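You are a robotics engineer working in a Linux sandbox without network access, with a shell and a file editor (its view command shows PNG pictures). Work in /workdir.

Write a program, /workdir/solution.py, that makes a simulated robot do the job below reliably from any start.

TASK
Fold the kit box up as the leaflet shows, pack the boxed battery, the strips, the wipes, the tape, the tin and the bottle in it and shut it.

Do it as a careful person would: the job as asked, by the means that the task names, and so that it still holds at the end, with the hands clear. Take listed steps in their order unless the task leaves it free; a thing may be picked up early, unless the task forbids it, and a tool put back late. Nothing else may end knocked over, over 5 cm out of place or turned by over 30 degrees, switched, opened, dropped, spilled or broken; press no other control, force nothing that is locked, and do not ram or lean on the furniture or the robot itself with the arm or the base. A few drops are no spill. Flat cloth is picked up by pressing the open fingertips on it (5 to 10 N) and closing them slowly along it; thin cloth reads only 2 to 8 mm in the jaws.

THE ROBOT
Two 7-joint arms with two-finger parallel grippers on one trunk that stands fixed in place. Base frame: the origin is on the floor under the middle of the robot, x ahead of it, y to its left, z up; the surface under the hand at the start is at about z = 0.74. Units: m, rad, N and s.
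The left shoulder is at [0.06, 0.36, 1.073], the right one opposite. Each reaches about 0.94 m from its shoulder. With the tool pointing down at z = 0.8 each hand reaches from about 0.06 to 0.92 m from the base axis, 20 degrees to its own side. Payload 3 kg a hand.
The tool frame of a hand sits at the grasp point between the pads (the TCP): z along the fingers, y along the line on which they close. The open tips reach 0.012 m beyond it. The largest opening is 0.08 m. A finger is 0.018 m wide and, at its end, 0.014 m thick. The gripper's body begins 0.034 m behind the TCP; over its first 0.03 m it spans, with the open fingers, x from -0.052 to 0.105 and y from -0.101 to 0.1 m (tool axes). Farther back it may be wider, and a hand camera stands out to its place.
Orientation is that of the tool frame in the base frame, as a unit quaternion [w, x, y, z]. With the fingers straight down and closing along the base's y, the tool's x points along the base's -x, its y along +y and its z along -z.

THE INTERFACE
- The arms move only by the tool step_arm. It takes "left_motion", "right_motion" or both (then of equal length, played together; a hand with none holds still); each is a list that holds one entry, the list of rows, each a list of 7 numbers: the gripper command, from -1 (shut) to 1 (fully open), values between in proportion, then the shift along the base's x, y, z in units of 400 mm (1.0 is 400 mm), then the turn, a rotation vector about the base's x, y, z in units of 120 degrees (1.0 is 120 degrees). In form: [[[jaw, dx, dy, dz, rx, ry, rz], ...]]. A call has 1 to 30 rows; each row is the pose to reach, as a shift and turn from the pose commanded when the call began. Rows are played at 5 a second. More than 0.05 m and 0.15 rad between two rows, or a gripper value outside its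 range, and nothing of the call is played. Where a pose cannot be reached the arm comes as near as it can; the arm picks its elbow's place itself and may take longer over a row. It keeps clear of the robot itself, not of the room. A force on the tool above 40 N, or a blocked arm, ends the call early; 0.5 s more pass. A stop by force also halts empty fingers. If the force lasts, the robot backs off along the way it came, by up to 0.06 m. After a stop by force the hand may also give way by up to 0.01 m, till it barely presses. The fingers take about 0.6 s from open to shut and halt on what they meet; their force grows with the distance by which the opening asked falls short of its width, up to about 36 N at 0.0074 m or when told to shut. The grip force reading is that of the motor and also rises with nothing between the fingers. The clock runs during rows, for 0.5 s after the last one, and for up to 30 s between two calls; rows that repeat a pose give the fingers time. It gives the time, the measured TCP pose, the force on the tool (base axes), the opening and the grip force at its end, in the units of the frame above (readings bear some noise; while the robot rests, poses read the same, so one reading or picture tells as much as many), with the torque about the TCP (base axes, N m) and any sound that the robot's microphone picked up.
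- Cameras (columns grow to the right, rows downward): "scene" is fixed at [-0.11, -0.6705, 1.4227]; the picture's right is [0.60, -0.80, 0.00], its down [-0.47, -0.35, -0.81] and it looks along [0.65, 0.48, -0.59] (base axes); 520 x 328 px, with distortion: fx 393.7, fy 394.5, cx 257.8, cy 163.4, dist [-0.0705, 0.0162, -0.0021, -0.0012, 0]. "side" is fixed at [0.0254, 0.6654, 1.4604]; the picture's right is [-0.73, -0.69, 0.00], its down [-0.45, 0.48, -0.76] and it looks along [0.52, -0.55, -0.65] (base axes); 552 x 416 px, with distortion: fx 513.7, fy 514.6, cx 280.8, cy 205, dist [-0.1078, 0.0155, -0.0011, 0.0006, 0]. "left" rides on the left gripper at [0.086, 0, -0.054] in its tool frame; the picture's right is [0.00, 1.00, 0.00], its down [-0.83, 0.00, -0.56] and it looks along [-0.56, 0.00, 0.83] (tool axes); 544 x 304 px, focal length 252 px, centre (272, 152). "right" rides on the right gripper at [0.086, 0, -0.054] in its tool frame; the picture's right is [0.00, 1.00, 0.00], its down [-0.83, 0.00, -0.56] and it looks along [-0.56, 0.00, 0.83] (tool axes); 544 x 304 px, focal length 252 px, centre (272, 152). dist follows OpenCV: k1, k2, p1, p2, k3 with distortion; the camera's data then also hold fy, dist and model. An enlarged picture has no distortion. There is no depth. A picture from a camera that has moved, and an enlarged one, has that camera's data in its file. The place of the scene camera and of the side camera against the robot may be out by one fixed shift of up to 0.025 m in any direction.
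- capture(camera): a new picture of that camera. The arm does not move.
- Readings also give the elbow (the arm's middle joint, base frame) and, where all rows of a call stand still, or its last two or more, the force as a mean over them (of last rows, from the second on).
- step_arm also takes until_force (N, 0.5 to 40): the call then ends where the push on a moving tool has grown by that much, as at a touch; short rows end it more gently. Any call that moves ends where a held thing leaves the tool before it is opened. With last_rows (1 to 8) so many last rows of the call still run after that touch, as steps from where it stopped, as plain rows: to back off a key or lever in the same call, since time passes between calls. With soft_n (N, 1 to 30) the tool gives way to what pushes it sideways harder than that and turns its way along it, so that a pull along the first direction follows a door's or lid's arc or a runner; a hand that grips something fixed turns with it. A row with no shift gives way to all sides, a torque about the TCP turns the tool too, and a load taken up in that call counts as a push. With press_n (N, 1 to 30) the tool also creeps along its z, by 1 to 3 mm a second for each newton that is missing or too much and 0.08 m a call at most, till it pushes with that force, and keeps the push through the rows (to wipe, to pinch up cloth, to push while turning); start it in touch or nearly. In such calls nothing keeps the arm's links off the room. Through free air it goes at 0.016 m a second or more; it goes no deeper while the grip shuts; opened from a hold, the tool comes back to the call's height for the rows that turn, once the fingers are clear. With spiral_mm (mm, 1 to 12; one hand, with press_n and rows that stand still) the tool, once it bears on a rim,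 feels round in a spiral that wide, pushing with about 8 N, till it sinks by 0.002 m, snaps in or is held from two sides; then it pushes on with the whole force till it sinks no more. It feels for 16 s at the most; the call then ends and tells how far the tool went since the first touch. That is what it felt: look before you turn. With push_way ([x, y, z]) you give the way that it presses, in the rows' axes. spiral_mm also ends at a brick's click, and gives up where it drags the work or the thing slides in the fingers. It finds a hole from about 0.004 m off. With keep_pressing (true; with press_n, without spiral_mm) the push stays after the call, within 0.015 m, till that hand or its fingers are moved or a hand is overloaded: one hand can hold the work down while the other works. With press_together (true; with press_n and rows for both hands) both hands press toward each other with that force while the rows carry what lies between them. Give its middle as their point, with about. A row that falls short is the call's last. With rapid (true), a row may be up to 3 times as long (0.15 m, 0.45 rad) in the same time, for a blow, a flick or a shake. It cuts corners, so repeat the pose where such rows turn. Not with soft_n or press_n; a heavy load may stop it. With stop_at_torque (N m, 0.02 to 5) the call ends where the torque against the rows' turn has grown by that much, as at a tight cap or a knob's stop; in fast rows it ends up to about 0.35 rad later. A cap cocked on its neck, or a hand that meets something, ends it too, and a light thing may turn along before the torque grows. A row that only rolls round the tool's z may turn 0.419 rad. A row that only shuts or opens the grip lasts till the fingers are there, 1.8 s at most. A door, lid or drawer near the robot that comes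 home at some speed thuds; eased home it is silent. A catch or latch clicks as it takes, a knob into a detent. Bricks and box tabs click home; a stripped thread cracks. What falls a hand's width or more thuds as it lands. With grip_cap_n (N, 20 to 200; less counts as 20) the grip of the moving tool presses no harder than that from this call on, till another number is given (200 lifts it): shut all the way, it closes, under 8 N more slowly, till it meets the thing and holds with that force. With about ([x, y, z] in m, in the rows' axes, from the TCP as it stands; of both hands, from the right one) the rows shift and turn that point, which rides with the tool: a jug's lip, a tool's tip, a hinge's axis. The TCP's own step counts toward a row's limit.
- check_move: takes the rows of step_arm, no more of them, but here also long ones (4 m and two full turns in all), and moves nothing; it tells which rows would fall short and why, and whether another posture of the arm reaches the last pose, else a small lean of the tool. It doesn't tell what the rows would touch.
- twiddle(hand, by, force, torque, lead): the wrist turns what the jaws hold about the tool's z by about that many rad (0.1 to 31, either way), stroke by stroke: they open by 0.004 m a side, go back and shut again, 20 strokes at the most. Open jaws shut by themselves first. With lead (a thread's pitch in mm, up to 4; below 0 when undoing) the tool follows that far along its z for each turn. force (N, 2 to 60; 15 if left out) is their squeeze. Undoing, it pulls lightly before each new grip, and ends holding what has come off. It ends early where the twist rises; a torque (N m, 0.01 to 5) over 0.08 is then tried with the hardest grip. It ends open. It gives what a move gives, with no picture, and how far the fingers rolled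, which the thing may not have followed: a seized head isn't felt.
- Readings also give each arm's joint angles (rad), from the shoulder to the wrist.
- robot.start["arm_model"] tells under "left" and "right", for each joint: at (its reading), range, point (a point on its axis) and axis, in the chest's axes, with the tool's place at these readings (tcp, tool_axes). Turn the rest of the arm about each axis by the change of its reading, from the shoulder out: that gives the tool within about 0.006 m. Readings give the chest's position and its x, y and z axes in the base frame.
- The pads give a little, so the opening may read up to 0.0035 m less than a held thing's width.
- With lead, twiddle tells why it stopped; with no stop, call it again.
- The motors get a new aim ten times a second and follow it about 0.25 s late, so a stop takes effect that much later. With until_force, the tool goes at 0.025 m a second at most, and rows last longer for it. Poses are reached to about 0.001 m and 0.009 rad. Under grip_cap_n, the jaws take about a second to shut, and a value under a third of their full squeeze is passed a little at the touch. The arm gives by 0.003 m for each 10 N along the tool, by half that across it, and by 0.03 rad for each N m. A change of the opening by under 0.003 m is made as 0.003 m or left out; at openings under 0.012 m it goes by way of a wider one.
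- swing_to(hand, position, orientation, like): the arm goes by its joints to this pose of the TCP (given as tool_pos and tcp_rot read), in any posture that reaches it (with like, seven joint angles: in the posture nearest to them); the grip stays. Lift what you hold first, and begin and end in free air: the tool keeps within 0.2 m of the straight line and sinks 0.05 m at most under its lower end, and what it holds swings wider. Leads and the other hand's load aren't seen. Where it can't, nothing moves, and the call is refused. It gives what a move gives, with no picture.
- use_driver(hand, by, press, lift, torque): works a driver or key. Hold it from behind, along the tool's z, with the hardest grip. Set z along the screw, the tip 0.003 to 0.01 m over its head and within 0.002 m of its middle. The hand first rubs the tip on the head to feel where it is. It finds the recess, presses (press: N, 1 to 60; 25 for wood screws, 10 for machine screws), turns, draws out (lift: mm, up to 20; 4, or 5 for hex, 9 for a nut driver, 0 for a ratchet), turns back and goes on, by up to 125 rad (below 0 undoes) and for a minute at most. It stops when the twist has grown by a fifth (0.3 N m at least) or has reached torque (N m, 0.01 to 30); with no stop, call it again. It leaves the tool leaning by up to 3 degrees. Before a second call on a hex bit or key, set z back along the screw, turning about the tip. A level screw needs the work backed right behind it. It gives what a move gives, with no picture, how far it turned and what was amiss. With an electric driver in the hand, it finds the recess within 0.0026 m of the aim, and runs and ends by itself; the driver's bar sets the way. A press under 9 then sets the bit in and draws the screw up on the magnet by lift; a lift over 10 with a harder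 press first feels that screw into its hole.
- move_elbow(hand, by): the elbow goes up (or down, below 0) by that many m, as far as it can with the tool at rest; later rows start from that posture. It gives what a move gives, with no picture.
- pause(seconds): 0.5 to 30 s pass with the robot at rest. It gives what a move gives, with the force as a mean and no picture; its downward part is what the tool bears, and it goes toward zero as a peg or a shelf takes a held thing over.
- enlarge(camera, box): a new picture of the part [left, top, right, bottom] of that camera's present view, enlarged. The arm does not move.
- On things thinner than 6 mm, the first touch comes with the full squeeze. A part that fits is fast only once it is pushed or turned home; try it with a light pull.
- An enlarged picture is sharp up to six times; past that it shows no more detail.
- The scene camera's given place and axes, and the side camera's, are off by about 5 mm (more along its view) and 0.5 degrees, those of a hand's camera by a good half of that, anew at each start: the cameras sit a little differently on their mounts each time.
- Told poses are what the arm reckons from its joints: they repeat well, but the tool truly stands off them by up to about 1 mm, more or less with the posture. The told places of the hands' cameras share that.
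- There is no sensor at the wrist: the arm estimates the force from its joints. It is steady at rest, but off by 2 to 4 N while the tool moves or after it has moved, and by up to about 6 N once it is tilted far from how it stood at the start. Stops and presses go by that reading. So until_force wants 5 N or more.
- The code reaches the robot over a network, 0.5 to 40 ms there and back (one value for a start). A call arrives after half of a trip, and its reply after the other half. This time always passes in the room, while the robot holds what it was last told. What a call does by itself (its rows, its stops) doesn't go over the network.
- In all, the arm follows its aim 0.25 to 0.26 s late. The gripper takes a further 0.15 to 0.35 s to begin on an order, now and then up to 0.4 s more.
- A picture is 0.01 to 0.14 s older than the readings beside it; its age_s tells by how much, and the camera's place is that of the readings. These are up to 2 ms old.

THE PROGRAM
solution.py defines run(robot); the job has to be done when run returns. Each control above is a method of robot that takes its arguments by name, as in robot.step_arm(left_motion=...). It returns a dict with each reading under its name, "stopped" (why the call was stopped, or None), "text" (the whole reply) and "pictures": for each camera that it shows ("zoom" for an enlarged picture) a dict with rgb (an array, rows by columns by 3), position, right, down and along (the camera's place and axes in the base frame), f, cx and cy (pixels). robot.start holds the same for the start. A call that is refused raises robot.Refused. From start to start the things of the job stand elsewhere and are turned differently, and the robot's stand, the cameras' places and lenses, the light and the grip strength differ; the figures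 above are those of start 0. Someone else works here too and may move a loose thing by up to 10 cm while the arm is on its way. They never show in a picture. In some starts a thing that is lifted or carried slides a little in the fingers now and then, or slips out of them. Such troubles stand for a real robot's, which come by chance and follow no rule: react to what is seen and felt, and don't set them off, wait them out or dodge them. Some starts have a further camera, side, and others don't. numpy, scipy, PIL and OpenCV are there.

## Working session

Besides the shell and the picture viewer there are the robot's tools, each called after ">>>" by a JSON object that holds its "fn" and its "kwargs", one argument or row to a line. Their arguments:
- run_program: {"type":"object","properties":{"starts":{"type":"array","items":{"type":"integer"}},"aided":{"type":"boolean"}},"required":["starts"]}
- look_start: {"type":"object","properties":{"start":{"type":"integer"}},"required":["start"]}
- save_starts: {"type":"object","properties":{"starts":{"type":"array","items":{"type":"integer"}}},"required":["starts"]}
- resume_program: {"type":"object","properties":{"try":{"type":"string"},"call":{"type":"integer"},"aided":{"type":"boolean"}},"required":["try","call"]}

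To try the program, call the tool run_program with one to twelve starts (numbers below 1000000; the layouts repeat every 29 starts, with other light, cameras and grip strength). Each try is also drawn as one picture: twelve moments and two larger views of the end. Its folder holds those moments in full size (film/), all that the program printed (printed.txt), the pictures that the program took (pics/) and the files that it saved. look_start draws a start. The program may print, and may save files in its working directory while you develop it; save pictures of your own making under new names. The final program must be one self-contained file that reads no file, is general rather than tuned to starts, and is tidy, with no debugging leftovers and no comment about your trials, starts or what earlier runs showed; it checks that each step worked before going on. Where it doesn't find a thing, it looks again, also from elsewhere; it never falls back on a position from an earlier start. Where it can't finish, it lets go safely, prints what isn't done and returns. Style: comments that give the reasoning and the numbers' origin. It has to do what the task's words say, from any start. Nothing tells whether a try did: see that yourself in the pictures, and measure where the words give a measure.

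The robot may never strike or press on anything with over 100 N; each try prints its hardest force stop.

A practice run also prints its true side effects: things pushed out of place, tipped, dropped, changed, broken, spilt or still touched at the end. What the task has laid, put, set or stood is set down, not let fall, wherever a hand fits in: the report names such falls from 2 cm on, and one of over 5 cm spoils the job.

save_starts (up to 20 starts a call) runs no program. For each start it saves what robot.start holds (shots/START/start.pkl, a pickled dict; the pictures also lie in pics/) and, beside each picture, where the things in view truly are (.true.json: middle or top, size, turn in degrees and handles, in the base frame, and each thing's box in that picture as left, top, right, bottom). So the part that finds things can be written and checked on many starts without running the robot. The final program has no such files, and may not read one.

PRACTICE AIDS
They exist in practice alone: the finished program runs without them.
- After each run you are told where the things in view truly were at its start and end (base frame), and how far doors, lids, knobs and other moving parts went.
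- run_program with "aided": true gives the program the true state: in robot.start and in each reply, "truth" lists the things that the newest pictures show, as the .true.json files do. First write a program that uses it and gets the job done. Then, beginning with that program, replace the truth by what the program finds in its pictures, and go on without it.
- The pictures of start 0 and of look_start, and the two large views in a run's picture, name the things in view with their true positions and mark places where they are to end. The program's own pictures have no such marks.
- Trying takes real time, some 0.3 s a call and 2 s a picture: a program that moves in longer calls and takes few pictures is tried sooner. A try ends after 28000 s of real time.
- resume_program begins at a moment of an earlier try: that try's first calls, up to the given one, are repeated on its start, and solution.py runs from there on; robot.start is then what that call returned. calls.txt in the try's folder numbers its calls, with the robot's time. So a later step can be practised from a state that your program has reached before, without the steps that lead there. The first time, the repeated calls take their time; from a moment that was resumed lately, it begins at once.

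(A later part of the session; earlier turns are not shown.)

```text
truly, at the start (base frame, m): kit box middle [0.549, 0.063, 0.741], turned 160.0 degrees; boxed battery middle [0.433, 0.407, 0.748], turned -141.0 degrees; kit box inside top [0.548, 0.061, 0.743], turned 160.0 degrees; strips middle [0.693, -0.464, 0.748], turned 87.0 degrees; wipes middle [0.812, 0.311, 0.749], turned -90.0 degrees; tape middle [0.525, -0.369, 0.75], turned 156.0 degrees; tin middle [0.378, 0.248, 0.749], turned -166.0 degrees; bottle middle [0.757, -0.341, 0.749], turned 87.0 degrees; kit box inner wall middle [0.607, 0.223, 0.741], turned to -0.0 degrees (shut 90.0, open 0.0); kit box wall top middle [0.597, 0.197, 0.741], turned to -0.0 degrees (shut 90.0, open 0.0); kit box front wall middle [0.588, 0.17, 0.741], turned to -0.0 degrees (shut 90.0, open 0.0); kit box left front ear middle [0.711, 0.126, 0.741], turned to -0.0 degrees (shut 90.0, open 0.0); kit box left lid wing middle [0.585, -0.192, 0.741], turned to 0.0 degrees (shut 90.0, open 0.0); kit box right front ear middle [0.464, 0.216, 0.741], turned to -0.0 degrees (shut 90.0, open 0.0); kit box left side middle [0.672, 0.018, 0.741], turned to 0.0 degrees (shut 90.0, open 0.0); kit box lid flap middle [0.436, -0.245, 0.741], turned to 0.0 degrees (shut 90.0, open 0.0)
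truly, at the end (base frame, m): kit box middle [0.507, 0.048, 0.741], turned -178.0 degrees; boxed battery middle [0.545, 0.076, 0.751], turned -178.0 degrees; kit box inside top [0.507, 0.046, 0.743], turned -178.0 degrees; wipes middle [0.455, 0.042, 0.752], turned -178.0 degrees; tin middle [0.454, -0.012, 0.752], turned 11.0 degrees; kit box wall top middle [0.504, 0.134, 0.792], turned to 89.4 degrees (shut 90.0, open 0.0); kit box right front ear middle [0.427, 0.131, 0.767], turned to 89.6 degrees (shut 90.0, open 0.0); kit box lid flap middle [0.505, 0.126, 0.772], turned to 87.9 degrees (shut 90.0, open 0.0); kit box right lid wing middle [0.405, 0.041, 0.773], turned to 90.0 degrees (shut 90.0, open 0.0); kit box front wall middle [0.504, 0.137, 0.767], turned to 89.4 degrees (shut 90.0, open 0.0); kit box inner wall middle [0.505, 0.13, 0.767], turned to 89.7 degrees (shut 90.0, open 0.0); kit box lid middle [0.507, 0.041, 0.792], turned to 91.8 degrees (shut 90.0, open 0.0); kit box right side middle [0.4, 0.045, 0.767], turned to 89.2 degrees (shut 90.0, open 0.0); kit box right back ear middle [0.431, -0.039, 0.767], turned to 91.7 degrees (shut 90.0, open 0.0); kit box back wall middle [0.51, -0.042, 0.767], turned to 87.7 degrees (shut 90.0, open 0.0); kit box left front ear middle [0.582, 0.136, 0.767], turned to 89.6 degrees (shut 90.0, open 0.0)
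truly, parts that move: kit box inner wall turns from 90 (shut) to 0 (open) degrees: -0 at the start, -1.5 to 103.2 on the way, 89.7 at the end; kit box wall top turns from 90 (shut) to 0 (open) degrees: -0 at the start, -0.2 to 97.8 on the way, 89.4 at the end; kit box front wall turns from 90 (shut) to 0 (open) degrees: -0 at the start, -1.1 to 91.1 on the way, 89.4 at the end; kit box left front ear turns from 90 (shut) to 0 (open) degrees: -0 at the start, -23.3 to 151.3 on the way, 89.6 at the end; kit box left lid wing turns from 90 (shut) to 0 (open) degrees: 0 at the start, 0 to 159.7 on the way, 93.9 at the end; kit box right front ear turns from 90 (shut) to 0 (open) degrees: -0 at the start, -34.9 to 151.5 on the way, 89.6 at the end; kit box left side turns from 90 (shut) to 0 (open) degrees: 0 at the start, 0 to 144.6 on the way, 89.3 at the end; kit box lid flap turns from 90 (shut) to 0 (open) degrees: 0 at the start, 0 to 126 on the way, 87.9 at the end

start 1111: the program ran to its end; ended at 1463 s after 843 calls; force stops 2, the hardest at 40 N; side effects: none; picture: runs/083_start1111/film.png
truly, at the start (base frame, m): kit box middle [0.557, -0.045, 0.741], turned 175.0 degrees; boxed battery middle [0.563, 0.337, 0.748], turned -74.0 degrees; kit box inside top [0.557, -0.047, 0.743], turned 175.0 degrees; strips middle [0.58, -0.508, 0.748], turned 83.0 degrees; wipes middle [0.436, 0.257, 0.749], turned -98.0 degrees; tape middle [0.468, -0.432, 0.75], turned 93.0 degrees; tin middle [0.694, 0.17, 0.749], turned 101.0 degrees; bottle middle [0.5, -0.552, 0.749], turned 30.0 degrees; kit box right lid wing middle [0.417, -0.261, 0.741], turned to 0.0 degrees (shut 90.0, open 0.0); kit box lid middle [0.538, -0.268, 0.741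], turned to 0.0 degrees (shut 90.0, open 0.0); kit box lid flap middle [0.529, -0.372, 0.741], turned to 0.0 degrees (shut 90.0, open 0.0); kit box wall top middle [0.57, 0.097, 0.741], turned to -0.0 degrees (shut 90.0, open 0.0); kit box inner wall middle [0.572, 0.124, 0.741], turned to -0.0 degrees (shut 90.0, open 0.0); kit box front wall middle [0.567, 0.068, 0.741], turned to -0.0 degrees (shut 90.0, open 0.0); kit box right back ear middle [0.416, -0.147, 0.741], turned to 0.0 degrees (shut 90.0, open 0.0); kit box back wall middle [0.547, -0.159, 0.741], turned to -0.0 degrees (shut 90.0, open 0.0)
truly, at the end (base frame, m): kit box middle [0.534, -0.037, 0.741], turned 178.0 degrees; boxed battery middle [0.574, -0.013, 0.751], turned -2.0 degrees; kit box inside top [0.534, -0.039, 0.743], turned 178.0 degrees; strips middle [0.539, -0.078, 0.751], turned 89.0 degrees; wipes middle [0.483, -0.042, 0.752], turned 179.0 degrees; tape middle [0.483, 0.011, 0.753], turned -178.0 degrees; tin middle [0.479, -0.089, 0.752], turned 48.0 degrees; bottle middle [0.594, -0.078, 0.752], turned 89.0 degrees; kit box wall top middle [0.537, 0.049, 0.792], turned to 89.4 degrees (shut 90.0, open 0.0); kit box right front ear middle [0.459, 0.051, 0.767], turned to 89.6 degrees (shut 90.0, open 0.0); kit box lid flap middle [0.536, 0.041, 0.77], turned to 87.3 degrees (shut 90.0, open 0.0); kit box front wall middle [0.537, 0.052, 0.767], turned to 89.4 degrees (shut 90.0, open 0.0); kit box inner wall middle [0.536, 0.045, 0.767], turned to 89.8 degrees (shut 90.0, open 0.0); kit box right lid wing middle [0.431, -0.038, 0.771], turned to 88.0 degrees (shut 90.0, open 0.0); kit box lid middle [0.534, -0.044, 0.791], turned to 92.5 degrees (shut 90.0, open 0.0); kit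 box right side middle [0.428, -0.034, 0.767], turned to 90.0 degrees (shut 90.0, open 0.0)
truly, parts that move: kit box right lid wing turns from 90 (shut) to 0 (open) degrees: 0 at the start, -0.1 to 163.9 on the way, 88 at the end; kit box lid turns from 90 (shut) to 0 (open) degrees: 0 at the start, -1.2 to 92.5 on the way, 92.5 at the end; kit box lid flap turns from 90 (shut) to 0 (open) degrees: 0 at the start, 0 to 125.8 on the way, 87.3 at the end; kit box wall top turns from 90 (shut) to 0 (open) degrees: -0 at the start, -0.2 to 94.6 on the way, 89.4 at the end; kit box inner wall turns from 90 (shut) to 0 (open) degrees: -0 at the start, -2.6 to 105.9 on the way, 89.8 at the end; kit box front wall turns from 90 (shut) to 0 (open) degrees: -0 at the start, -3.5 to 91.8 on the way, 89.4 at the end; kit box right back ear turns from 90 (shut) to 0 (open) degrees: 0 at the start, -20.5 to 160.7 on the way, 92.6 at the end; kit box back wall turns from 90 (shut) to 0 (open) degrees: -0 at the start, -0.8 to 90.7 on the way, 87.8 at the end

start 1112: the program ran to its end; ended at 1387 s after 787 calls; force stops 0; side effects: none; picture: runs/083_start1112/film.png
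truly, at the start (base frame, m): kit box middle [0.47, -0.076, 0.741], turned -174.0 degrees; boxed battery middle [0.339, 0.248, 0.748], turned 20.0 degrees; kit box inside top [0.471, -0.078, 0.743], turned -174.0 degrees; strips middle [0.426, -0.598, 0.748], turned 134.0 degrees; wipes middle [0.453, 0.232, 0.749], turned 148.0 degrees; tape middle [0.447, -0.505, 0.75], turned -108.0 degrees; tin middle [0.605, 0.197, 0.749], turned 109.0 degrees; bottle middle [0.571, -0.526, 0.749], turned -150.0 degrees; kit box lid flap middle [0.507, -0.402, 0.741], turned to 0.0 degrees (shut 90.0, open 0.0); kit box lid middle [0.495, -0.298, 0.741], turned to 0.0 degrees (shut 90.0, open 0.0); kit box left lid wing middle [0.616, -0.288, 0.741], turned to 0.0 degrees (shut 90.0, open 0.0); kit box left front ear middle [0.589, 0.052, 0.741], turned to -0.0 degrees (shut 90.0, open 0.0); kit box right lid wing middle [0.375, -0.315, 0.741], turned to 0.0 degrees (shut 90.0, open 0.0); kit box back wall middle [0.483, -0.19, 0.741], turned to -0.0 degrees (shut 90.0, open 0.0); kit box left back ear middle [0.614, -0.175, 0.741], turned to 0.0 degrees (shut 90.0, open 0.0); kit box inner wall middle [0.452, 0.093, 0.741], turned to -0.0 degrees (shut 90.0, open 0.0)
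truly, at the end (base frame, m): kit box middle [0.485, 0.084, 0.741], turned -180.0 degrees; boxed battery middle [0.524, 0.109, 0.751], turned 0.0 degrees; kit box inside top [0.485, 0.082, 0.743], turned -180.0 degrees; strips middle [0.49, 0.042, 0.751], turned -89.0 degrees; wipes middle [0.432, 0.078, 0.752], turned -180.0 degrees; tape middle [0.431, 0.13, 0.753], turned -22.0 degrees; tin middle [0.431, 0.029, 0.752], turned -136.0 degrees; bottle middle [0.544, 0.047, 0.752], turned -90.0 degrees; kit box wall top middle [0.485, 0.17, 0.791], turned to 90.6 degrees (shut 90.0, open 0.0); kit box right front ear middle [0.407, 0.17, 0.767], turned to 89.6 degrees (shut 90.0, open 0.0); kit box lid flap middle [0.485, 0.162, 0.77], turned to 87.2 degrees (shut 90.0, open 0.0); kit box front wall middle [0.485, 0.173, 0.767], turned to 89.4 degrees (shut 90.0, open 0.0); kit box inner wall middle [0.485, 0.166, 0.767], turned to 88.6 degrees (shut 90.0, open 0.0); kit box right lid wing middle [0.382, 0.08, 0.772], turned to 88.4 degrees (shut 90.0, open 0.0); kit box lid middle [0.485, 0.077, 0.791], turned to 92.5 degrees (shut 90.0, open 0.0); kit box right side middle [0.378, 0.084, 0.767], turned to 89.5 degrees (shut 90.0, open 0.0)
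truly, parts that move: kit box lid flap turns from 90 (shut) to 0 (open) degrees: 0 at the start, 0 to 126.7 on the way, 87.2 at the end; kit box lid turns from 90 (shut) to 0 (open) degrees: 0 at the start, -0.7 to 92.5 on the way, 92.5 at the end; kit box left lid wing turns from 90 (shut) to 0 (open) degrees: 0 at the start, 0 to 159.8 on the way, 94 at the end; kit box left front ear turns from 90 (shut) to 0 (open) degrees: -0 at the start, -21.9 to 150.1 on the way, 89.6 at the end; kit box right lid wing turns from 90 (shut) to 0 (open) degrees: 0 at the start, 0 to 163.9 on the way, 88.4 at the end; kit box back wall turns from 90 (shut) to 0 (open) degrees: -0 at the start, -0.7 to 90.6 on the way, 87.7 at the end; kit box left back ear turns from 90 (shut) to 0 (open) degrees: 0 at the start, -8 to 157 on the way, 91.4 at the end; kit box inner wall turns from 90 (shut) to 0 (open) degrees: -0 at the start, -3 to 107.2 on the way, 88.6 at the end
```

```bash
cd /workdir; for s in 1101 1102 1103 1104; do echo "######## $s"; sed -n '/==== battery/,$p' runs/083_start$s/log.txt | grep -E 'DROP|LIES|FALLEN|UPSET|drag|uncover|aside|FAILED|FINI|Trace|Error' | cut -c1-150; done
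```

```text
######## 1101
  DROP battery 11/14 [-40.0, -26.0, 72.0]
  LIES battery [-40.0, -25.0, 11.0] tilt 0 yaw 0
!!!! UPSET Upset('forced drop') ['pack', 'set_down', 'travel', 'go', 'play2']
#397 FALLEN battery score 0.91 err [-4.0, -1.0, 2.0] tilt 15 yaw 1 true [-40.0, -26.0, 11.0] tilt 0 (#397)
  drag [11. 17.  0.] 11 strain 0 False
#403 dragged: t=745 l(-34.8,-10.7,20.4) F(-2,-2,14) op0.0 
#413 FALLEN battery score 0.90 err [-3.0, -1.0, 3.0] tilt 16 yaw 0 true [-29.0, -10.0, 11.0] tilt 0 (#413)
aside battery [680.          44.87287005 748.5       ] 0 1.4850329910801598
#439 FALLEN battery score 0.78 err [2.0, -1.0, 0.0] tilt 0 yaw 0 true [-170.0, -58.0, 8.0] tilt 0 (#439)
  DROP strips 9/25 [-10.0, 340.0, 189.0]
  LIES strips [-4.0, 319.0, 8.0] tilt 0 yaw -120
!!!! UPSET Upset('forced drop') ['pack', 'set_down', 'travel', 'go', 'play2']
#483 FALLEN strips score 0.96 err [1.0, -1.0, 0.0] tilt 0 yaw 1 true [-3.0, 319.0, 8.0] tilt 0 (#483)
aside strips [ 560.         -420.12712995  748.        ] 0 0.798834944793472
  DROP bottle 13/22 [-0.0, 140.0, 159.0]
  LIES bottle [10.0, 108.0, 27.0] tilt 27 yaw 90
!!!! UPSET Upset('forced drop') ['pack', 'set_down', 'travel', 'go', 'play2']
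#593 FALLEN bottle score 0.88 err [-1.0, 0.0, -2.0] tilt 27 yaw -1 true [10.0, 108.0, 27.0] tilt 27 (#593)
aside bottle [ 740.         -105.12712995  749.        ] 0 2.314659818996975
#617 FALLEN bottle score 0.82 err [-2.0, 0.0, 0.0] tilt 0 yaw 1 true [-224.0, 95.0, 9.0] tilt 0 (#617)
FINISHED
######## 1102
  DROP battery 11/15 [-40.0, -26.0, 77.0]
  LIES battery [-38.0, -23.0, 11.0] tilt 0 yaw 0
!!!! UPSET Upset('forced drop') ['pack', 'set_down', 'travel', 'go', 'play2']
#428 FALLEN battery score 0.83 err [-0.0, 1.0, 5.0] tilt 27 yaw 1 true [-38.0, -22.0, 11.0] tilt 0 (#428)
aside battery [492.        259.6003435 748.5      ] 90 2.143699184333844
!!!! UPSET Upset('the battery is not between the fingers') ['recover', 'put_aside', 'pick']
#454 FALLEN battery score 0.88 err [-2.0, 0.0, 2.0] tilt 15 yaw 2 true [-40.0, -30.0, 11.0] tilt 0 (#454)
  drag [ 1. 20.  0.] 11 strain 0 False
#460 dragged: t=830 l(-41.3,-10.8,20.1) F(-2,-4,4) op0.0 
#470 FALLEN battery score 0.83 err [-2.0, -0.0, 2.0] tilt 19 yaw 0 true [-40.0, -14.0, 11.0] tilt 0 (#470)
aside battery [492.        259.6003435 748.5      ] 90 2.2026410069504125
#491 FALLEN battery score 0.68 err [1.0, 4.0, 1.0] tilt 0 yaw 0 true [-41.0, -158.0, 8.0] tilt 0 (#491)
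  DROP wipes 11/15 [50.0, 5.0, 77.0]
  LIES wipes [56.0, 11.0, 12.0] tilt 0 yaw 179
!!!! UPSET Upset('forced drop') ['pack', 'set_down', 'travel', 'go', 'play2']
#555 FALLEN wipes score 0.90 err [1.0, -1.0, 6.0] tilt 26 yaw 1 true [55.0, 10.0, 12.0] tilt 0 (#555)
aside wipes [402.        244.6003435 749.       ] 90 2.3203556711964994
#578 FALLEN wipes score 0.95 err [2.0, 0.0, 1.0] tilt 3 yaw 0 true [50.0, -147.0, 9.0] tilt 0 (#578)
!!!! UPSET Upset('out of reach') ['pack', 'pick', 'move', 'play2', 'play']
#601 FALLEN wipes score 0.95 err [1.0, 1.0, 2.0] tilt 4 yaw 1 true [50.0, -147.0, 9.0] tilt 0 (#601)
  DROP tin 12/17 [33.0, 41.0, 72.0]
  LIES tin [45.0, 68.0, 23.0] tilt 100 yaw -27
!!!! UPSET Upset('forced drop') ['pack', 'set_down', 'travel', 'go', 'play2']
#665 FALLEN tin score 0.63 err [11.0, -62.0, -2.0] tilt 83 yaw  true [43.0, 68.0, 23.0] tilt 100 (#665)
  drag [ 1. 35.  0.] 211 strain 0 True
#669 dragged: t=1182 l(54.4,40.4,34.6) F(-1,-3,0) op0.0 
#679 FALLEN tin score 0.63 err [13.0, -84.0, -2.0] tilt 87 yaw  true [40.0, 72.0, 23.0] tilt 100 (#679)
  drag [ 1. 35.  0.] 216 strain 0 True
#684 dragged: t=1210 l(53.9,23.2,32.4) F(-1,-1,0) op0.0 
#694 FALLEN tin score 0.63 err [13.0, -84.0, -2.0] tilt 84 yaw  true [40.0, 72.0, 23.0] tilt 100 (#694)
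  drag [  1. -35.   0.] 218 strain 0 True
#699 dragged: t=1238 l(54.6,-46.6,32.9) F(-0,-1,0) op0.0 
#709 FALLEN tin score 0.62 err [13.0, -84.0, -2.0] tilt 85 yaw  true [40.0, 72.0, 23.0] tilt 100 (#709)
  drag [ 1. 35.  0.] 216 strain 0 True
#714 dragged: t=1266 l(53.8,22.9,32.9) F(-0,0,0) op0.0 
#724 FALLEN tin score 0.63 err [11.0, -84.0, -2.0] tilt 85 yaw  true [40.0, 72.0, 23.0] tilt 100 (#724)
  drag [-1. 35.  0.] 216 strain 0 True
#729 dragged: t=1294 l(48.9,23.2,32.2) F(-1,-2,-1) op0.0 
#739 FALLEN tin score 0.63 err [12.0, -84.0, -2.0] tilt 85 yaw  true [40.0, 72.0, 23.0] tilt 100 (#739)
  drag [ 0. 35.  0.] 216 strain 0 True
#744 dragged: t=1322 l(52.4,23.2,37.3) F(-1,-1,0) op0.0 
!!!! UPSET Upset('the tin cannot be taken where it has fallen') ['recover']
#764 FALLEN tin score 0.62 err [13.0, -84.0, -2.0] tilt 85 yaw  true [40.0, 72.0, 23.0] tilt 100 (#764)
  drag [ 1. 35.  0.] 216 strain 0 True
#768 dragged: t=1364 l(53.3,22.9,32.0) F(-0,-1,0) op0.0 
#778 FALLEN tin score 0.62 err [14.0, -84.0, -2.0] tilt 82 yaw  true [40.0, 72.0, 23.0] tilt 100 (#778)
  drag [-0. 35.  0.] 216 strain 0 True
#783 dragged: t=1392 l(53.6,23.3,32.9) F(-1,-1,-1) op0.0 
#793 FALLEN tin score 0.61 err [14.0, -84.0, -2.0] tilt 83 yaw  true [40.0, 72.0, 23.0] tilt 100 (#793)
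  drag [-2. 35.  0.] 216 strain 0 True
#798 dragged: t=1420 l(51.8,23.1,34.4) F(-0,-2,-0) op0.0 
#808 FALLEN tin score 0.62 err [14.0, -84.0, -2.0] tilt 88 yaw  true [40.0, 72.0, 23.0] tilt 100 (#808)
  drag [-4. 35.  0.] 216 strain 0 True
#813 dragged: t=1449 l(50.6,23.0,32.2) F(0,-1,1) op0.0 
#823 FALLEN tin score 0.62 err [14.0, -84.0, -2.0] tilt 86 yaw  true [40.0, 72.0, 23.0] tilt 100 (#823)
  drag [-0. 35.  0.] 216 strain 0 True
#828 dragged: t=1476 l(54.3,23.0,32.6) F(0,-1,0) op0.0 
#838 FALLEN tin score 0.63 err [13.0, -84.0, -2.0] tilt 86 yaw  true [40.0, 72.0, 23.0] tilt 100 (#838)
  drag [-2. 35.  0.] 216 strain 0 True
#843 dragged: t=1505 l(51.9,22.4,38.1) F(-1,-2,-0) op0.0 
!!!! UPSET Upset('the tin cannot be taken where it has fallen') ['recover']
#863 FALLEN tin score 0.63 err [13.0, -83.0, -2.0] tilt 87 yaw  true [40.0, 72.0, 23.0] tilt 100 (#863)
  drag [ 1. 35.  0.] 217 strain 0 True
#867 dragged: t=1549 l(54.3,24.3,34.5) F(-0,-1,1) op0.0 
#877 FALLEN tin score 0.63 err [13.0, -83.0, -2.0] tilt 87 yaw  true [40.0, 72.0, 23.0] tilt 100 (#877)
  drag [-1. 35.  0.] 216 strain 0 True
#882 dragged: t=1577 l(52.1,24.4,33.0) F(-0,-2,-0) op0.0 
#892 FALLEN tin score 0.60 err [11.0, -67.0, -2.0] tilt 89 yaw  true [40.0, 72.0, 23.0] tilt 100 (#892)
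  drag [-0. 35.  0.] 209 strain 0 True
#897 dragged: t=1605 l(50.9,40.1,32.9) F(-1,-1,-1) op0.0 
#907 FALLEN tin score 0.63 err [13.0, -83.0, -2.0] tilt 90 yaw  true [40.0, 72.0, 23.0] tilt 100 (#907)
  drag [  2. -35.   0.] 217 strain 0 True
#912 dragged: t=1634 l(55.7,-45.1,33.1) F(-2,-2,0) op0.0 
#922 FALLEN tin score 0.62 err [14.0, -67.0, -2.0] tilt 90 yaw  true [40.0, 72.0, 23.0] tilt 100 (#922)
  drag [-1. 35.  0.] 209 strain 0 True
#927 dragged: t=1662 l(52.3,40.1,32.5) F(-1,-2,-1) op0.0 
#937 FALLEN tin score 0.63 err [14.0, -83.0, -2.0] tilt 89 yaw  true [40.0, 72.0, 23.0] tilt 100 (#937)
  drag [-1. 35.  0.] 217 strain 0 True
#942 dragged: t=1690 l(53.1,24.2,34.0) F(-0,-1,-0) op0.0 
!!!! UPSET Upset('the tin cannot be taken where it has fallen') ['recover']
#962 FALLEN tin score 0.62 err [14.0, -83.0, -2.0] tilt 87 yaw  true [39.0, 72.0, 23.0] tilt 100 (#962)
  drag [-2. 35.  0.] 217 strain 0 True
#966 dragged: t=1733 l(51.8,23.6,33.3) F(-0,-0,0) op0.0 
#976 FALLEN tin score 0.63 err [14.0, -83.0, -2.0] tilt 88 yaw  true [39.0, 72.0, 23.0] tilt 100 (#976)
  drag [-2. 35.  0.] 217 strain 0 True
#981 dragged: t=1762 l(52.2,23.7,32.4) F(0,-2,-1) op0.0 
#991 FALLEN tin score 0.62 err [14.0, -83.0, -2.0] tilt 87 yaw  true [39.0, 72.0, 23.0] tilt 100 (#991)
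  drag [  1. -35.   0.] 217 strain 0 True
#996 dragged: t=1790 l(54.9,-45.5,34.6) F(-2,-0,0) op0.0 
#1006 FALLEN tin score 0.62 err [14.0, -83.0, -2.0] tilt 88 yaw  true [39.0, 72.0, 23.0] tilt 100 (#1006)
  drag [-1. 35.  0.] 216 strain 0 True
#1011 dragged: t=1818 l(52.8,23.6,32.9) F(-1,-1,0) op0.0 
#1021 FALLEN tin score 0.63 err [12.0, -83.0, -2.0] tilt 87 yaw  true [39.0, 72.0, 23.0] tilt 100 (#1021)
  drag [ -0. -35.   0.] 217 strain 0 True
#1026 dragged: t=1846 l(51.4,-45.5,32.7) F(-0,0,-1) op0.0 
#1036 FALLEN tin score 0.62 err [12.0, -67.0, -2.0] tilt 90 yaw  true [39.0, 72.0, 23.0] tilt 100 (#1036)
  drag [-1. 35.  0.] 208 strain 0 True
#1041 dragged: t=1874 l(51.4,39.9,33.1) F(-1,-1,-1) op0.0 
!!!! UPSET Upset('the tin cannot be taken where it has fallen') ['recover']
!!!! UPSET Upset('the tin is not between the fingers') ['pack', 'pick']
FAILED tin
  LIES tin [39.0, 72.0, 23.0] tilt 100 yaw 21
######## 1103
  DROP battery 6/18 [-64.0, -225.0, 45.0]
  LIES battery [-82.0, -371.0, 8.0] tilt 0 yaw 98
!!!! UPSET Upset('forced drop') ['pack', 'set_down', 'travel', 'go', 'play2']
#448 FALLEN battery score 0.81 err [0.0, 2.0, 0.0] tilt 0 yaw -1 true [-82.0, -371.0, 8.0] tilt 0 (#448)
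#457 FALLEN battery score 0.80 err [1.0, -1.0, -0.0] tilt 0 yaw 1 true [-82.0, -371.0, 8.0] tilt 0 (#457)
  DROP tin 13/18 [49.0, 30.0, 72.0]
  LIES tin [43.0, 66.0, 23.0] tilt 129 yaw -52
!!!! UPSET Upset('forced drop') ['pack', 'set_down', 'travel', 'go', 'play2']
#551 FALLEN tin score 0.66 err [0.0, 5.0, -2.0] tilt 50 yaw  true [43.0, 65.0, 23.0] tilt 129 (#551)
aside tin [663.         -50.66405132 749.        ] 0 2.0150525803120147
#574 FALLEN tin score 0.64 err [-3.0, 8.0, 11.0] tilt 90 yaw  true [-146.0, 71.0, 9.0] tilt 180 (#574)
  uncover [30.  0.  0.]
#596 FALLEN tin score 0.82 err [-0.0, 1.0, 1.0] tilt 0 yaw  true [-177.0, 71.0, 9.0] tilt 180 (#596)
aside tin [738.         -50.66405132 749.        ] 0 0.8653667548377455
!!!! UPSET Upset('the tin is not seen from close by') ['pack', 'put_aside', 'pick', 'approach']
#665 FALLEN tin score 0.83 err [-1.0, 1.0, 0.0] tilt 0 yaw  true [-135.0, 100.0, 9.0] tilt 180 (#665)
aside tin [738.         -50.66405132 749.        ] 0 0.8650686125466592
!!!! UPSET Upset('the tin is not seen from close by') ['pack', 'put_aside', 'pick', 'approach']
#722 FALLEN tin score 0.83 err [-0.0, 1.0, 0.0] tilt 0 yaw  true [-136.0, 100.0, 9.0] tilt 180 (#722)
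aside tin [738.         -50.66405132 749.        ] 0 0.8695984807782131
!!!! UPSET Upset('the tin is not seen from close by') ['pack', 'put_aside', 'pick', 'approach']
#779 FALLEN tin score 0.81 err [0.0, 1.0, 0.0] tilt 0 yaw  true [-136.0, 100.0, 9.0] tilt 180 (#779)
aside tin [738.         -50.66405132 749.        ] 0 0.8711143391786037
!!!! UPSET Upset('the tin is not seen from close by') ['pack', 'put_aside', 'pick', 'approach']
#836 FALLEN tin score 0.82 err [1.0, -0.0, 0.0] tilt 0 yaw  true [-136.0, 100.0, 9.0] tilt 180 (#836)
aside tin [738.         -50.66405132 749.        ] 0 0.8783326799033948
!!!! UPSET Upset('the tin is not seen from close by') ['pack', 'put_aside', 'pick', 'approach']
FAILED tin
  LIES tin [-136.0, 100.0, 9.0] tilt 180 yaw -153
######## 1104
  DROP battery 11/15 [-40.0, -26.0, 77.0]
  LIES battery [-38.0, -21.0, 11.0] tilt 0 yaw -1
!!!! UPSET Upset('forced drop') ['pack', 'set_down', 'travel', 'go', 'play2']
#411 FALLEN battery score 0.94 err [-3.0, 1.0, 2.0] tilt 12 yaw 1 true [-38.0, -21.0, 11.0] tilt 0 (#411)
aside battery [647.          16.38618449 748.5       ] 0 1.341757175331785
#433 FALLEN battery score 0.78 err [-1.0, 1.0, -0.0] tilt 0 yaw 0 true [-171.0, -13.0, 8.0] tilt 0 (#433)
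  DROP wipes 7/16 [-37.0, -79.0, 77.0]
  LIES wipes [-27.0, -64.0, 39.0] tilt 66 yaw 175
!!!! UPSET Upset('forced drop') ['pack', 'set_down', 'travel', 'go', 'play2']
#495 FALLEN wipes score 0.93 err [0.0, 2.0, 0.0] tilt 64 yaw -1 true [-27.0, -64.0, 39.0] tilt 66 (#495)
  drag [ 3. 35.  0.] 6 strain 1 True
#502 dragged: t=897 l(-24.0,-25.4,65.2) F(-2,4,8) op0.0 
#512 FALLEN wipes score 0.95 err [-0.0, 2.0, 0.0] tilt 63 yaw 0 true [-26.0, -65.0, 38.0] tilt 63 (#512)
  drag [ 0. 35.  0.] 6 strain 1 True
#519 dragged: t=926 l(-25.6,-26.5,64.9) F(-1,3,11) op0.0 
#529 FALLEN wipes score 0.94 err [-1.0, 1.0, -1.0] tilt 65 yaw -1 true [-27.0, -64.0, 38.0] tilt 62 (#529)
  drag [ 0. 35.  0.] 7 strain 1 True
#536 dragged: t=955 l(-26.5,-25.4,65.1) F(1,4,11) op0.0 
#547 FALLEN wipes score 0.93 err [1.0, 1.0, -1.0] tilt 65 yaw 0 true [-28.0, -64.0, 38.0] tilt 62 (#547)
  drag [ 0. 35.  0.] 6 strain 1 True
#553 dragged: t=984 l(-26.2,-25.8,65.3) F(0,3,12) op0.0 
#563 FALLEN wipes score 0.92 err [-0.0, 1.0, 0.0] tilt 62 yaw 0 true [-28.0, -64.0, 37.0] tilt 63 (#563)
  drag [ 0. 35.  0.] 6 strain 1 True
#570 dragged: t=1014 l(-26.9,-25.4,64.9) F(-1,4,12) op0.0 
#581 FALLEN wipes score 0.93 err [-0.0, 2.0, 1.0] tilt 53 yaw 0 true [-28.0, -64.0, 37.0] tilt 63 (#581)
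aside wipes [497.         196.38618449 749.        ] 0 1.5694162918901988
!!!! UPSET Upset('the wipes cannot be taken where it has fallen') ['recover']
#612 FALLEN wipes score 0.96 err [-1.0, 0.0, 1.0] tilt 2 yaw 0 true [-58.0, -238.0, 9.0] tilt 0 (#612)
  DROP tin 14/21 [15.0, -12.0, 77.0]
  LIES tin [14.0, -13.0, 30.0] tilt 2 yaw -72
!!!! UPSET Upset('forced drop') ['pack', 'set_down', 'travel', 'go', 'play2']
#675 FALLEN tin score 0.83 err [-2.0, -0.0, -1.0] tilt 3 yaw  true [13.0, -13.0, 30.0] tilt 2 (#675)
aside tin [407.         136.38618449 749.        ] 0 2.1043165487206212
#698 FALLEN tin score 0.81 err [1.0, 1.0, 0.0] tilt 0 yaw  true [44.0, -170.0, 9.0] tilt 0 (#698)
!!!! UPSET Upset('the bottle is not in its place') ['pack']
FINISHED
```

```bash
cd /workdir; for s in 1105 1106 1107 1108 1110 1111 1112; do echo "######## $s"; sed -n '/==== battery/,$p' runs/083_start$s/log.txt | grep -E 'DROP|LIES|FALLEN|UPSET|  drag|uncover|FAILED|FINI|Trace|Error' | grep -v 'forced drop' | sed 's/\.0\b//g; s/!!!! UPSET Upset//' | cut -c1-125 | head -28; done
```

```text
######## 1105
  DROP strips 15/25 [0, 191, 189]
  LIES strips [3, 130, 36] tilt 28 yaw -132
#421 FALLEN strips score 0.95 err [1, -0, 2] tilt 29 yaw 0 true [5, 114, 27] tilt 27 (#421)
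('the strips is not between the fingers') ['recover', 'put_aside', 'pick']
#444 FALLEN strips score 0.97 err [1, -0, 1] tilt 18 yaw -2 true [25, 104, 22] tilt 17 (#444)
#469 FALLEN strips score 0.93 err [-1, 0, 0] tilt 2 yaw 1 true [-162, 101, 8] tilt 0 (#469)
('the back wall has been knocked down') []
#487 FALLEN strips score 0.94 err [-0, 0, 0] tilt 0 yaw -2 true [-162, 101, 8] tilt 0 (#487)
#524 FALLEN strips score 0.94 err [0, -0, 1] tilt 2 yaw -1 true [-163, 101, 8] tilt 0 (#524)
  DROP wipes 16/22 [28, -40, 77]
  LIES wipes [34, -37, 21] tilt 19 yaw -180
#568 FALLEN wipes score 0.92 err [-2, 1, 2] tilt 19 yaw -2 true [33, -37, 21] tilt 19 (#568)
#591 FALLEN wipes score 0.93 err [-1, 1, 1] tilt 2 yaw 1 true [37, -136, 9] tilt 0 (#591)
  DROP tape 20/25 [44, -23, 77]
  LIES tape [40, -13, 31] tilt 0 yaw 10
#640 FALLEN tape score 0.93 err [-1, -1, 1] tilt 7 yaw  true [40, -12, 31] tilt 0 (#640)
#662 FALLEN tape score 0.91 err [-0, 0, 1] tilt 3 yaw  true [37, -150, 10] tilt 0 (#662)
('out of reach') ['pack', 'pick', 'move', 'play2', 'play']
#685 FALLEN tape score 0.91 err [-0, 1, 0] tilt 0 yaw  true [37, -150, 10] tilt 0 (#685)
FINISHED
######## 1106
  DROP strips 8/17 [-85, -50, 77]
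  LIES strips [-82, -44, 28] tilt 0 yaw -90
#404 FALLEN strips score 0.89 err [1, 2, 1] tilt 8 yaw 0 true [-81, -45, 28] tilt 0 (#404)
#426 FALLEN strips score 0.80 err [-2, 4, 6] tilt 41 yaw -1 true [-167, -43, 32] tilt 5 (#426)
('a finger met something beside the strips') ['recover', 'put_aside', 'pick']
#448 FALLEN strips score 0.91 err [2, 1, 1] tilt 9 yaw -3 true [-84, -47, 32] tilt 5 (#448)
#471 FALLEN strips score 0.79 err [-0, 4, 8] tilt 41 yaw -4 true [-160, -44, 28] tilt 0 (#471)
('a finger met something beside the strips') ['recover', 'put_aside', 'pick']
('out of reach') ['inspect', 'stand_back', 'go', 'play2', 'play']
('out of reach') ['inspect', 'stand_back', 'go', 'play2', 'play']
('out of reach') ['inspect', 'stand_back', 'go', 'play2', 'play']
FAILED strips
  LIES strips [-160, -44, 28] tilt 0 yaw -178
######## 1107
  DROP strips 8/22 [0, 286, 197]
  LIES strips [-10, 300, 8] tilt 180 yaw 83
#413 FALLEN strips score 0.97 err [-0, -1, 2] tilt 3 yaw -1 true [-9, 300, 8] tilt 180 (#413)
('stopped in row 5 (right hand): the held thing left the tool; the commanded pose is now the measured one ['pack', 'put_aside
#438 FALLEN strips score 0.97 err [4, 12, -17] tilt 2 yaw -15 true [-10, 300, 27] tilt 180 (#419)
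  DROP wipes 8/17 [13, -115, 77]
  LIES wipes [33, -147, 9] tilt 180 yaw -164
#493 FALLEN wipes score 0.97 err [1, 1, 1] tilt 1 yaw 2 true [34, -149, 9] tilt 180 (#493)
#502 FALLEN wipes score 0.98 err [1, 1, 2] tilt 2 yaw 0 true [34, -149, 9] tilt 180 (#502)
('it slipped from the fingers') ['pack', 'put_aside', 'set_down', 'lower']
#530 FALLEN wipes score 0.98 err [1, -0, 1] tilt 1 yaw 1 true [21, -213, 9] tilt 180 (#530)
  DROP tape 10/29 [8, 326, 197]
  LIES tape [6, 320, 10] tilt 0 yaw 29
#575 FALLEN tape score 0.91 err [-1, -2, 3] tilt 7 yaw  true [7, 320, 10] tilt 0 (#575)
FINISHED
######## 1108
  DROP strips 10/13 [-17, 396, 21]
  LIES strips [-22, 396, 8] tilt 0 yaw 1
#476 FALLEN strips score 0.93 err [-0, 3, 1] tilt 0 yaw 0 true [-22, 395, 8] tilt 0 (#476)
  DROP wipes 9/19 [-6, -134, 77]
  LIES wipes [1, -120, 9] tilt 0 yaw 10
#522 FALLEN wipes score 0.92 err [0, 1, -0] tilt 0 yaw -2 true [1, -121, 9] tilt 0 (#522)
  DROP tape 8/13 [148, 439, 29]
  LIES tape [149, 439, 10] tilt 0 yaw 134
#581 FALLEN tape score 0.89 err [0, 1, 0] tilt 0 yaw  true [150, 439, 10] tilt 0 (#581)
('out of reach') ['pack', 'pick', 'move', 'play2', 'play']
#602 FALLEN tape score 0.89 err [-1, 2, 3] tilt 6 yaw  true [150, 438, 10] tilt 0 (#602)
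('out of reach') ['pack', 'pick', 'move', 'play2', 'play']
#623 FALLEN tape score 0.88 err [-1, 2, 5] tilt 13 yaw  true [149, 439, 10] tilt 0 (#623)
('out of reach') ['pack', 'pick', 'move', 'play2', 'play']
#644 FALLEN tape score 0.89 err [-1, 1, 4] tilt 12 yaw  true [150, 439, 10] tilt 0 (#644)
('out of reach') ['pack', 'pick', 'move', 'play2', 'play']
#665 FALLEN tape score 0.88 err [0, 2, 5] tilt 14 yaw  true [150, 439, 10] tilt 0 (#665)
('out of reach') ['pack', 'pick', 'move', 'play2', 'play']
FAILED tape
  LIES tape [150, 439, 10] tilt 0 yaw 135
######## 1110
  DROP wipes 17/24 [-11, -39, 77]
  LIES wipes [-15, -41, 29] tilt 0 yaw 164
#403 FALLEN wipes score 0.94 err [1, -1, 1] tilt 6 yaw 0 true [-15, -41, 29] tilt 0 (#403)
#427 FALLEN wipes score 0.95 err [1, -0, 1] tilt 2 yaw 0 true [-12, -219, 9] tilt 0 (#427)
  DROP tin 8/15 [73, -16, 77]
  LIES tin [73, -15, 31] tilt 3 yaw -29
#487 FALLEN tin score 0.88 err [0, 0, 0] tilt 5 yaw  true [72, -16, 31] tilt 3 (#487)
#508 FALLEN tin score 0.83 err [0, -1, 0] tilt 0 yaw  true [108, -160, 9] tilt 0 (#508)
  DROP bottle 19/25 [-23, 77, 77]
  LIES bottle [-242, 392, 9] tilt 0 yaw -96
#558 FALLEN bottle score 0.52 err [204, -418, 13] tilt 80 yaw -85 true [-241, 395, 9] tilt 0 (#558)
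#580 FALLEN bottle score 0.80 err [-1, 0, 0] tilt 0 yaw -1 true [-241, 395, 9] tilt 0 (#580)
FINISHED
######## 1111
  DROP battery 5/15 [-35, -171, 77]
  LIES battery [-47, -130, 24] tilt 52 yaw 159
#433 FALLEN battery score 0.55 err [-0, 7, -3] tilt 33 yaw -1 true [-48, -131, 24] tilt 52 (#433)
('the battery is not seen') ['recover', 'locate', 'seek']
#485 FALLEN battery score 0.53 err [1, 7, -6] tilt 23 yaw -4 true [-47, -130, 24] tilt 52 (#485)
('the battery is not seen') ['recover', 'locate', 'seek']
#538 FALLEN battery score 0.57 err [2, 5, -4] tilt 32 yaw 0 true [-48, -130, 24] tilt 52 (#538)
  uncover [ 0. 30.  0.]
#563 FALLEN battery score 0.87 err [-1, 1, -2] tilt 0 yaw 0 true [-42, -153, 8] tilt 0 (#563)
  uncover [ 0. 50.  0.]
#588 FALLEN battery score 0.93 err [-2, -1, -0] tilt 0 yaw 0 true [-38, -205, 8] tilt 0 (#588)
  DROP wipes 8/16 [68, -93, 77]
  LIES wipes [86, -123, 23] tilt 90 yaw 11
#649 FALLEN wipes score 0.94 err [-1, 1, 0] tilt 89 yaw 1 true [86, -123, 23] tilt 90 (#649)
#658 FALLEN wipes score 0.94 err [-0, 1, 0] tilt 90 yaw 0 true [86, -123, 23] tilt 90 (#658)
  drag [  7. -34.   0.] 9 strain 0 True
#675 FALLEN wipes score 0.96 err [-1, 1, 0] tilt 0 yaw -1 true [92, -155, 9] tilt 180 (#675)
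  DROP tin 11/17 [22, 14, 69]
  LIES tin [28, 24, 30] tilt 0 yaw -158
#752 FALLEN tin score 0.89 err [-1, 2, -1] tilt 3 yaw  true [27, 24, 30] tilt 0 (#752)
#773 FALLEN tin score 0.86 err [2, 2, 0] tilt 0 yaw  true [-166, 13, 9] tilt 0 (#773)
FINISHED
######## 1112
  DROP strips 10/29 [16, 425, 73]
  LIES strips [15, 433, 8] tilt 0 yaw 8
#545 FALLEN strips score 0.94 err [0, 0, 1] tilt 1 yaw 1 true [16, 433, 8] tilt 0 (#545)
  DROP wipes 10/16 [-202, -156, 45]
  LIES wipes [-203, -153, 9] tilt 0 yaw -18
#590 FALLEN wipes score 0.92 err [-0, 2, 2] tilt 2 yaw -1 true [-203, -153, 9] tilt 0 (#590)
('the tape is not between the fingers') ['pack', 'pick']
('stopped in row 4 (right hand): the held thing left the tool; the commanded pose is now the measured one ['pack', 'set_down'
#645 FALLEN tape score 0.77 err [1, -0, 0] tilt 0 yaw  true [-34, 506, 10] tilt 0 (#645)
  DROP tin 12/19 [-12, 17, 47]
  LIES tin [-19, 14, 29] tilt 2 yaw -151
#691 FALLEN tin score 0.85 err [0, -1, -2] tilt 7 yaw  true [-20, 14, 29] tilt 2 (#691)
#713 FALLEN tin score 0.86 err [2, -0, 0] tilt 0 yaw  true [-126, -134, 9] tilt 0 (#713)
FINISHED
```

```bash
cd /workdir; sed -n '/==== front/,$p' runs/083_start1109/log.txt | cut -c1-210 | head -90
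```

```text
==== front #176 t=316
plan [552. -59.] -3 [] -8.0
#179 check share 0.72 +-0.6 moved [0.4, -1.3],0.1 err [0.6, 0.0],0.1
#185 holding: t=327 l(-0.1,27.7,2.9) F(-1,3,24) op0.0 
#186 check share 0.88 +-0.9 moved [-0.5, -0.1],0.0 err [0.1, -0.0],0.2
#191 down 3.3: t=334 r(0.5,-212.2,0.7) F(1,-1,-0) op0.0 
#194 preload: t=337 r(1.0,-206.8,0.8) F(2,-11,2) op0.0 l(0.3,27.6,2.9) F(-1,3,24) op0.0 
#195 lifted: t=344 r(1.0,-166.1,73.4) F(1,0,0) op0.0 inner=-2 top=7
#202 inspect share 0.97 +-0.5 moved [1.8, 1.1],-0.3 err [0.9, 1.1],-0.4 top=7/7 inner=-3/-2
#205 check share 0.88 +-0.6 moved [-0.6, -0.5],0.1 err [0.3, 0.6],-0.3
#211 holding: t=366 l(0.4,27.4,3.1) F(-0,4,22) op0.0 
#212 check share 0.87 +-1.0 moved [-0.3, -0.1],0.1 err [0.0, 0.5],-0.1
#217 down 3.7: t=372 r(0.0,-212.0,1.0) F(-2,2,-0) op0.0 
#220 preload: t=376 r(-0.7,-206.6,1.5) F(-2,-12,1) op0.0 l(0.5,27.4,3.0) F(0,4,24) op0.0 
#221 lifted: t=382 r(-0.6,-167.7,73.9) F(0,-2,-2) op0.0 inner=10 top=24 front=34
#228 inspect share 0.98 +-0.4 moved [1.7, 0.4],-0.3 err [0.7, 1.0],-0.3 top=3/9 inner=1/0 front=16/13
#231 check share 0.89 +-0.6 moved [-0.1, 0.4],0.2 err [0.6, 1.4],-0.4
#237 holding: t=405 l(0.1,260.2,3.4) F(1,2,14) op0.0 off(-1,-1,1d,tilt0) inner=0 top=9 front=13
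#238 check share 0.83 +-1.1 moved [-0.2, -0.9],-0.1 err [0.4, 0.4],-0.3
#241 engaged 3.5: t=409 r(-0.2,-200.9,17.9) F(-0,-6,2) op0.0 
#242 roll 70: t=412 r(-0.2,-159.2,74.3) F(-1,-1,-0) op0.0 off(-0,-0,1d,tilt1) inner=8 top=22 front=41
#243 roll 90: t=414 r(-0.1,-127.6,94.5) F(-1,-3,-2) op0.0 off(-0,-0,1d,tilt3) front=59
#244 roll 110: t=416 r(0.2,-100.8,95.6) F(0,-2,1) op21.6 off(-0,-0,-0d,tilt2) inner=6 top=18 front=88
#245 roll 130: t=417 r(-0.0,-98.9,87.5) F(2,-3,2) op48.6 off(-0,-0,1d,tilt2) inner=12 top=29 front=92 LFe=104 RFe=103
#246 roll 150: t=419 r(-0.3,-90.7,81.5) F(3,-5,1) op48.6 top=48 LFe=107 RFe=106
#248 roll 168: t=422 r(-1.1,-84.8,80.2) F(1,3,3) op49.7 off(-1,3,1d,tilt0) top=61 front=90 LFe=95 RFe=95
#249 roll 186: t=423 r(-0.9,-80.6,72.9) F(1,2,4) op49.4 off(-1,3,1d,tilt0) top=82 front=88 Ls=88 Rs=88
#250 roll 204: t=424 r(-0.8,-79.6,68.4) F(1,3,4) op49.1 off(-1,3,1d,tilt0) top=94 inner=13 LFe=90 RFe=90 Ls=90 Rs=90
#251 roll 222: t=426 r(-0.7,-81.9,60.9) F(2,3,5) op49.4 off(-1,2,1d,tilt0) top=92 inner=34
#252 rolled: t=432 r(-1.5,-76.0,14.4) F(-1,1,4) op27.8 inner=55 front=90 top=98
#253 squeezing: t=435 r(-0.6,-83.7,15.7) F(-0,-2,8) op18.5 off(0,-3,1d,tilt0) inner=84 top=82
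#254 squeezing: t=438 r(-0.1,-83.4,13.7) F(-0,1,4) op12.5 off(2,1,1d,tilt0) inner=105 top=70 Rs=88 Ls=88
#255 squeezing: t=441 r(0.3,-84.4,12.1) F(1,-0,-2) op10.9 off(2,0,1d,tilt0) inner=107
#256 down: t=443 r(-1.3,-83.9,8.9) F(8,-2,20) op11.2 off(2,1,1d,tilt0) 
#257 rocked: t=446 r(-1.9,-83.7,9.1) F(9,-7,29) op11.2 off(1,1,1d,tilt0) 
#258 eased: t=448 r(-2.1,-83.3,9.1) F(7,-6,29) op12.2 off(1,1,1d,tilt0) 
#260 squeezing: t=452 r(-1.4,-83.2,9.4) F(-2,2,5) op10.7 off(1,2,-0d,tilt0) 
#261 down: t=454 r(-1.6,-83.1,8.9) F(9,-5,36) op10.7 off(1,2,1d,tilt0) 
#262 rocked: t=458 r(-2.3,-82.9,8.8) F(7,-3,30) op10.9 off(1,2,1d,tilt0) 
#263 eased: t=460 r(-2.5,-82.4,8.7) F(8,-1,30) op12.0 off(1,2,1d,tilt0) 
#265 squeezing: t=464 r(-1.2,-83.3,9.2) F(3,1,8) op10.7 off(1,2,-0d,tilt0) 
   #266 STOP stopped in row 9 (right hand): the force on the tool passed its limit at 40 N (the readings are from after the stop); the commanded pose is now the measured one
#266 down: t=466 r(-1.8,-83.1,9.2) F(1,1,2) op10.7 off(1,2,1d,tilt0) 
#267 rocked: t=469 r(-3.2,-83.3,8.8) F(2,0,29) op10.9 off(1,2,1d,tilt1) 
#268 eased: t=471 r(-3.3,-83.3,8.8) F(4,0,31) op10.9 off(1,2,1d,tilt1) 
#270 squeezing: t=475 r(-1.8,-84.7,9.1) F(0,2,7) op10.4 off(2,0,1d,tilt0) inner=109
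#271 down: t=477 r(-2.2,-84.7,8.8) F(10,-4,36) op10.4 off(2,0,1d,tilt0) 
#272 rocked: t=481 r(-3.1,-84.5,9.0) F(3,-1,29) op10.9 off(1,0,1d,tilt1) 
#273 eased: t=483 r(-3.2,-84.5,9.0) F(3,-1,29) op10.9 off(1,0,1d,tilt1) 
#281 inspect share 0.96 +-0.4 moved [1.7, 1.8],0.0 err [1.0, 1.4],-0.0 far side=87 top=91/70 inner=92/109 front=89/90
!!!! UPSET Upset('the tabs are not in their slots') ['fold_front']
==== front #281 t=492
#288 inspect share 0.96 +-0.4 moved [-0.0, -0.3],0.0 err [1.0, 1.0],-0.0 far side=87 top=92/70 inner=92/109
plan [548. -58.] -4 ['battery'] -2.9
aside battery [503.         378.30565636 748.5       ] 0 0.37244037983510153
grasp battery [500. 341. 748.] 1 cost 1.4 left -179 70 -1.5 True
  seen battery [(0.9, [-0.9, 0.6, 0.5], 1)] ([74.0, 395.0, 8.0], 0)
#294 gripped: t=511 l(74.9,396.0,6.8) F(-2,0,1) op47.6 
#300 set: t=519 l(72.4,432.4,11.7) F(-1,0,1) op47.3 
#308 inspect share 0.96 +-0.4 moved [0.2, 0.1],-0.0 err [1.2, 1.1],-0.0 far side=87 top=93/70 inner=93/109
plan [548. -58.] -4 [] -7.9
#311 check share 0.69 +-1.0 moved [0.9, -0.9],0.0 err [2.1, 0.2],-0.2
#317 holding: t=541 l(-0.4,28.6,3.0) F(-1,4,23) op0.0 off(-2,-0,1d,tilt0) 
#318 check share 0.58 +-1.1 moved [1.5, -2.4],0.2 err [3.6, -2.2],0.0
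#323 down 0.9: t=547 r(0.2,-211.6,0.3) F(2,4,3) op0.0 off(-4,2,0d,tilt0) 
#326 preload: t=551 r(0.5,-194.9,0.4) F(2,-2,5) op0.0 l(-2.0,30.8,3.0) F(-1,3,23) op0.0 off(-4,2,0d,tilt0) 
#327 lifted: t=557 r(0.6,-159.4,71.1) F(0,1,0) op0.0 off(-4,2,0d,tilt0) 
#334 inspect share 0.81 +-0.5 moved [-1.4, 3.7],-0.3 err [1.1, 0.6],-0.4 far side=87 top=-0/70 inner=0/107 front=5/90
#337 check share 0.36 +-1.0 moved [1.7, -0.4],-0.3 err [2.8, 0.2],-0.6
!!!! UPSET Upset('the box has moved') ['fold_front', 'raise_front', 'hold_for', 'check']
==== front #337 t=572
#344 inspect share 0.95 +-0.4 moved [-0.0, -0.2],0.0 err [1.1, 0.4],-0.3 far side=87 top=91/70 inner=92/107 front=90/90
plan [547. -58.] -4 [] -7.8
#347 check share 0.68 +-1.0 moved [1.1, -0.9],-0.0 err [2.2, -0.5],-0.3
#353 holding: t=593 l(-0.2,27.5,3.0) F(2,5,25) op0.0 off(-2,1,1d,tilt0) inner=107
#354 check share 0.59 +-1.1 moved [1.2, -2.1],0.2 err [3.4, -2.6],-0.0
#359 down 0.5: t=600 r(0.5,-211.8,0.3) F(1,3,3) op0.0 off(-3,3,0d,tilt0) 
   #362 STOP stopped in row 4 (right hand): the force on the tool passed its limit at 40 N (the readings are from after the stop); the commanded pose is now the measured one
!!!! UPSET Upset('stopped in row 4 (right hand): the force on the tool passed its limit at 40 N (the readings are from af ['fold_front', 'raise_front', 'meet_edge', 'press', 'move', 'play2', 'play']
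==== front #362 t=604
#369 inspect share 0.96 +-0.4 moved [-2.3, 3.0],-0.2 err [1.1, 0.4],-0.3 far side=87 top=92/70 inner=92/107
plan [547. -58.] -4 [] -7.8
#372 check share 0.68 +-1.0 moved [1.1, -0.7],-0.0 err [2.2, -0.3],-0.3
#378 holding: t=625 l(0.2,27.8,3.1) F(2,4,24) op0.0 off(-2,0,-0d,tilt0) 
#379 check share 0.58 +-1.1 moved [1.1, -2.4],0.2 err [3.3, -2.7],0.1
#384 down 1.1: t=631 r(-0.4,-212.0,0.3) F(-0,3,4) op0.0 off(-3,2,-1d,tilt0) 
   #385 STOP stopped in row 3 (right hand): the force on the tool passed its limit at 40 N (the readings are from after the stop); the commanded pose is now the measured one
#387 preload: t=635 r(-0.5,-182.0,0.8) F(1,-6,1) op0.0 l(-1.5,30.6,4.9) F(1,2,6) op0.0 off(-3,3,0d,tilt0) inner=65 top=60
#388 lifted: t=642 r(0.2,-145.0,73.2) F(1,1,-0) op0.0 off(-3,3,0d,tilt0) top=52 inner=60 front=52
#395 inspect share 0.95 +-0.5 moved [-2.7, 3.8],-0.1 err [0.6, 1.1],-0.2 top=39/52 inner=0/60 front=52/52
```

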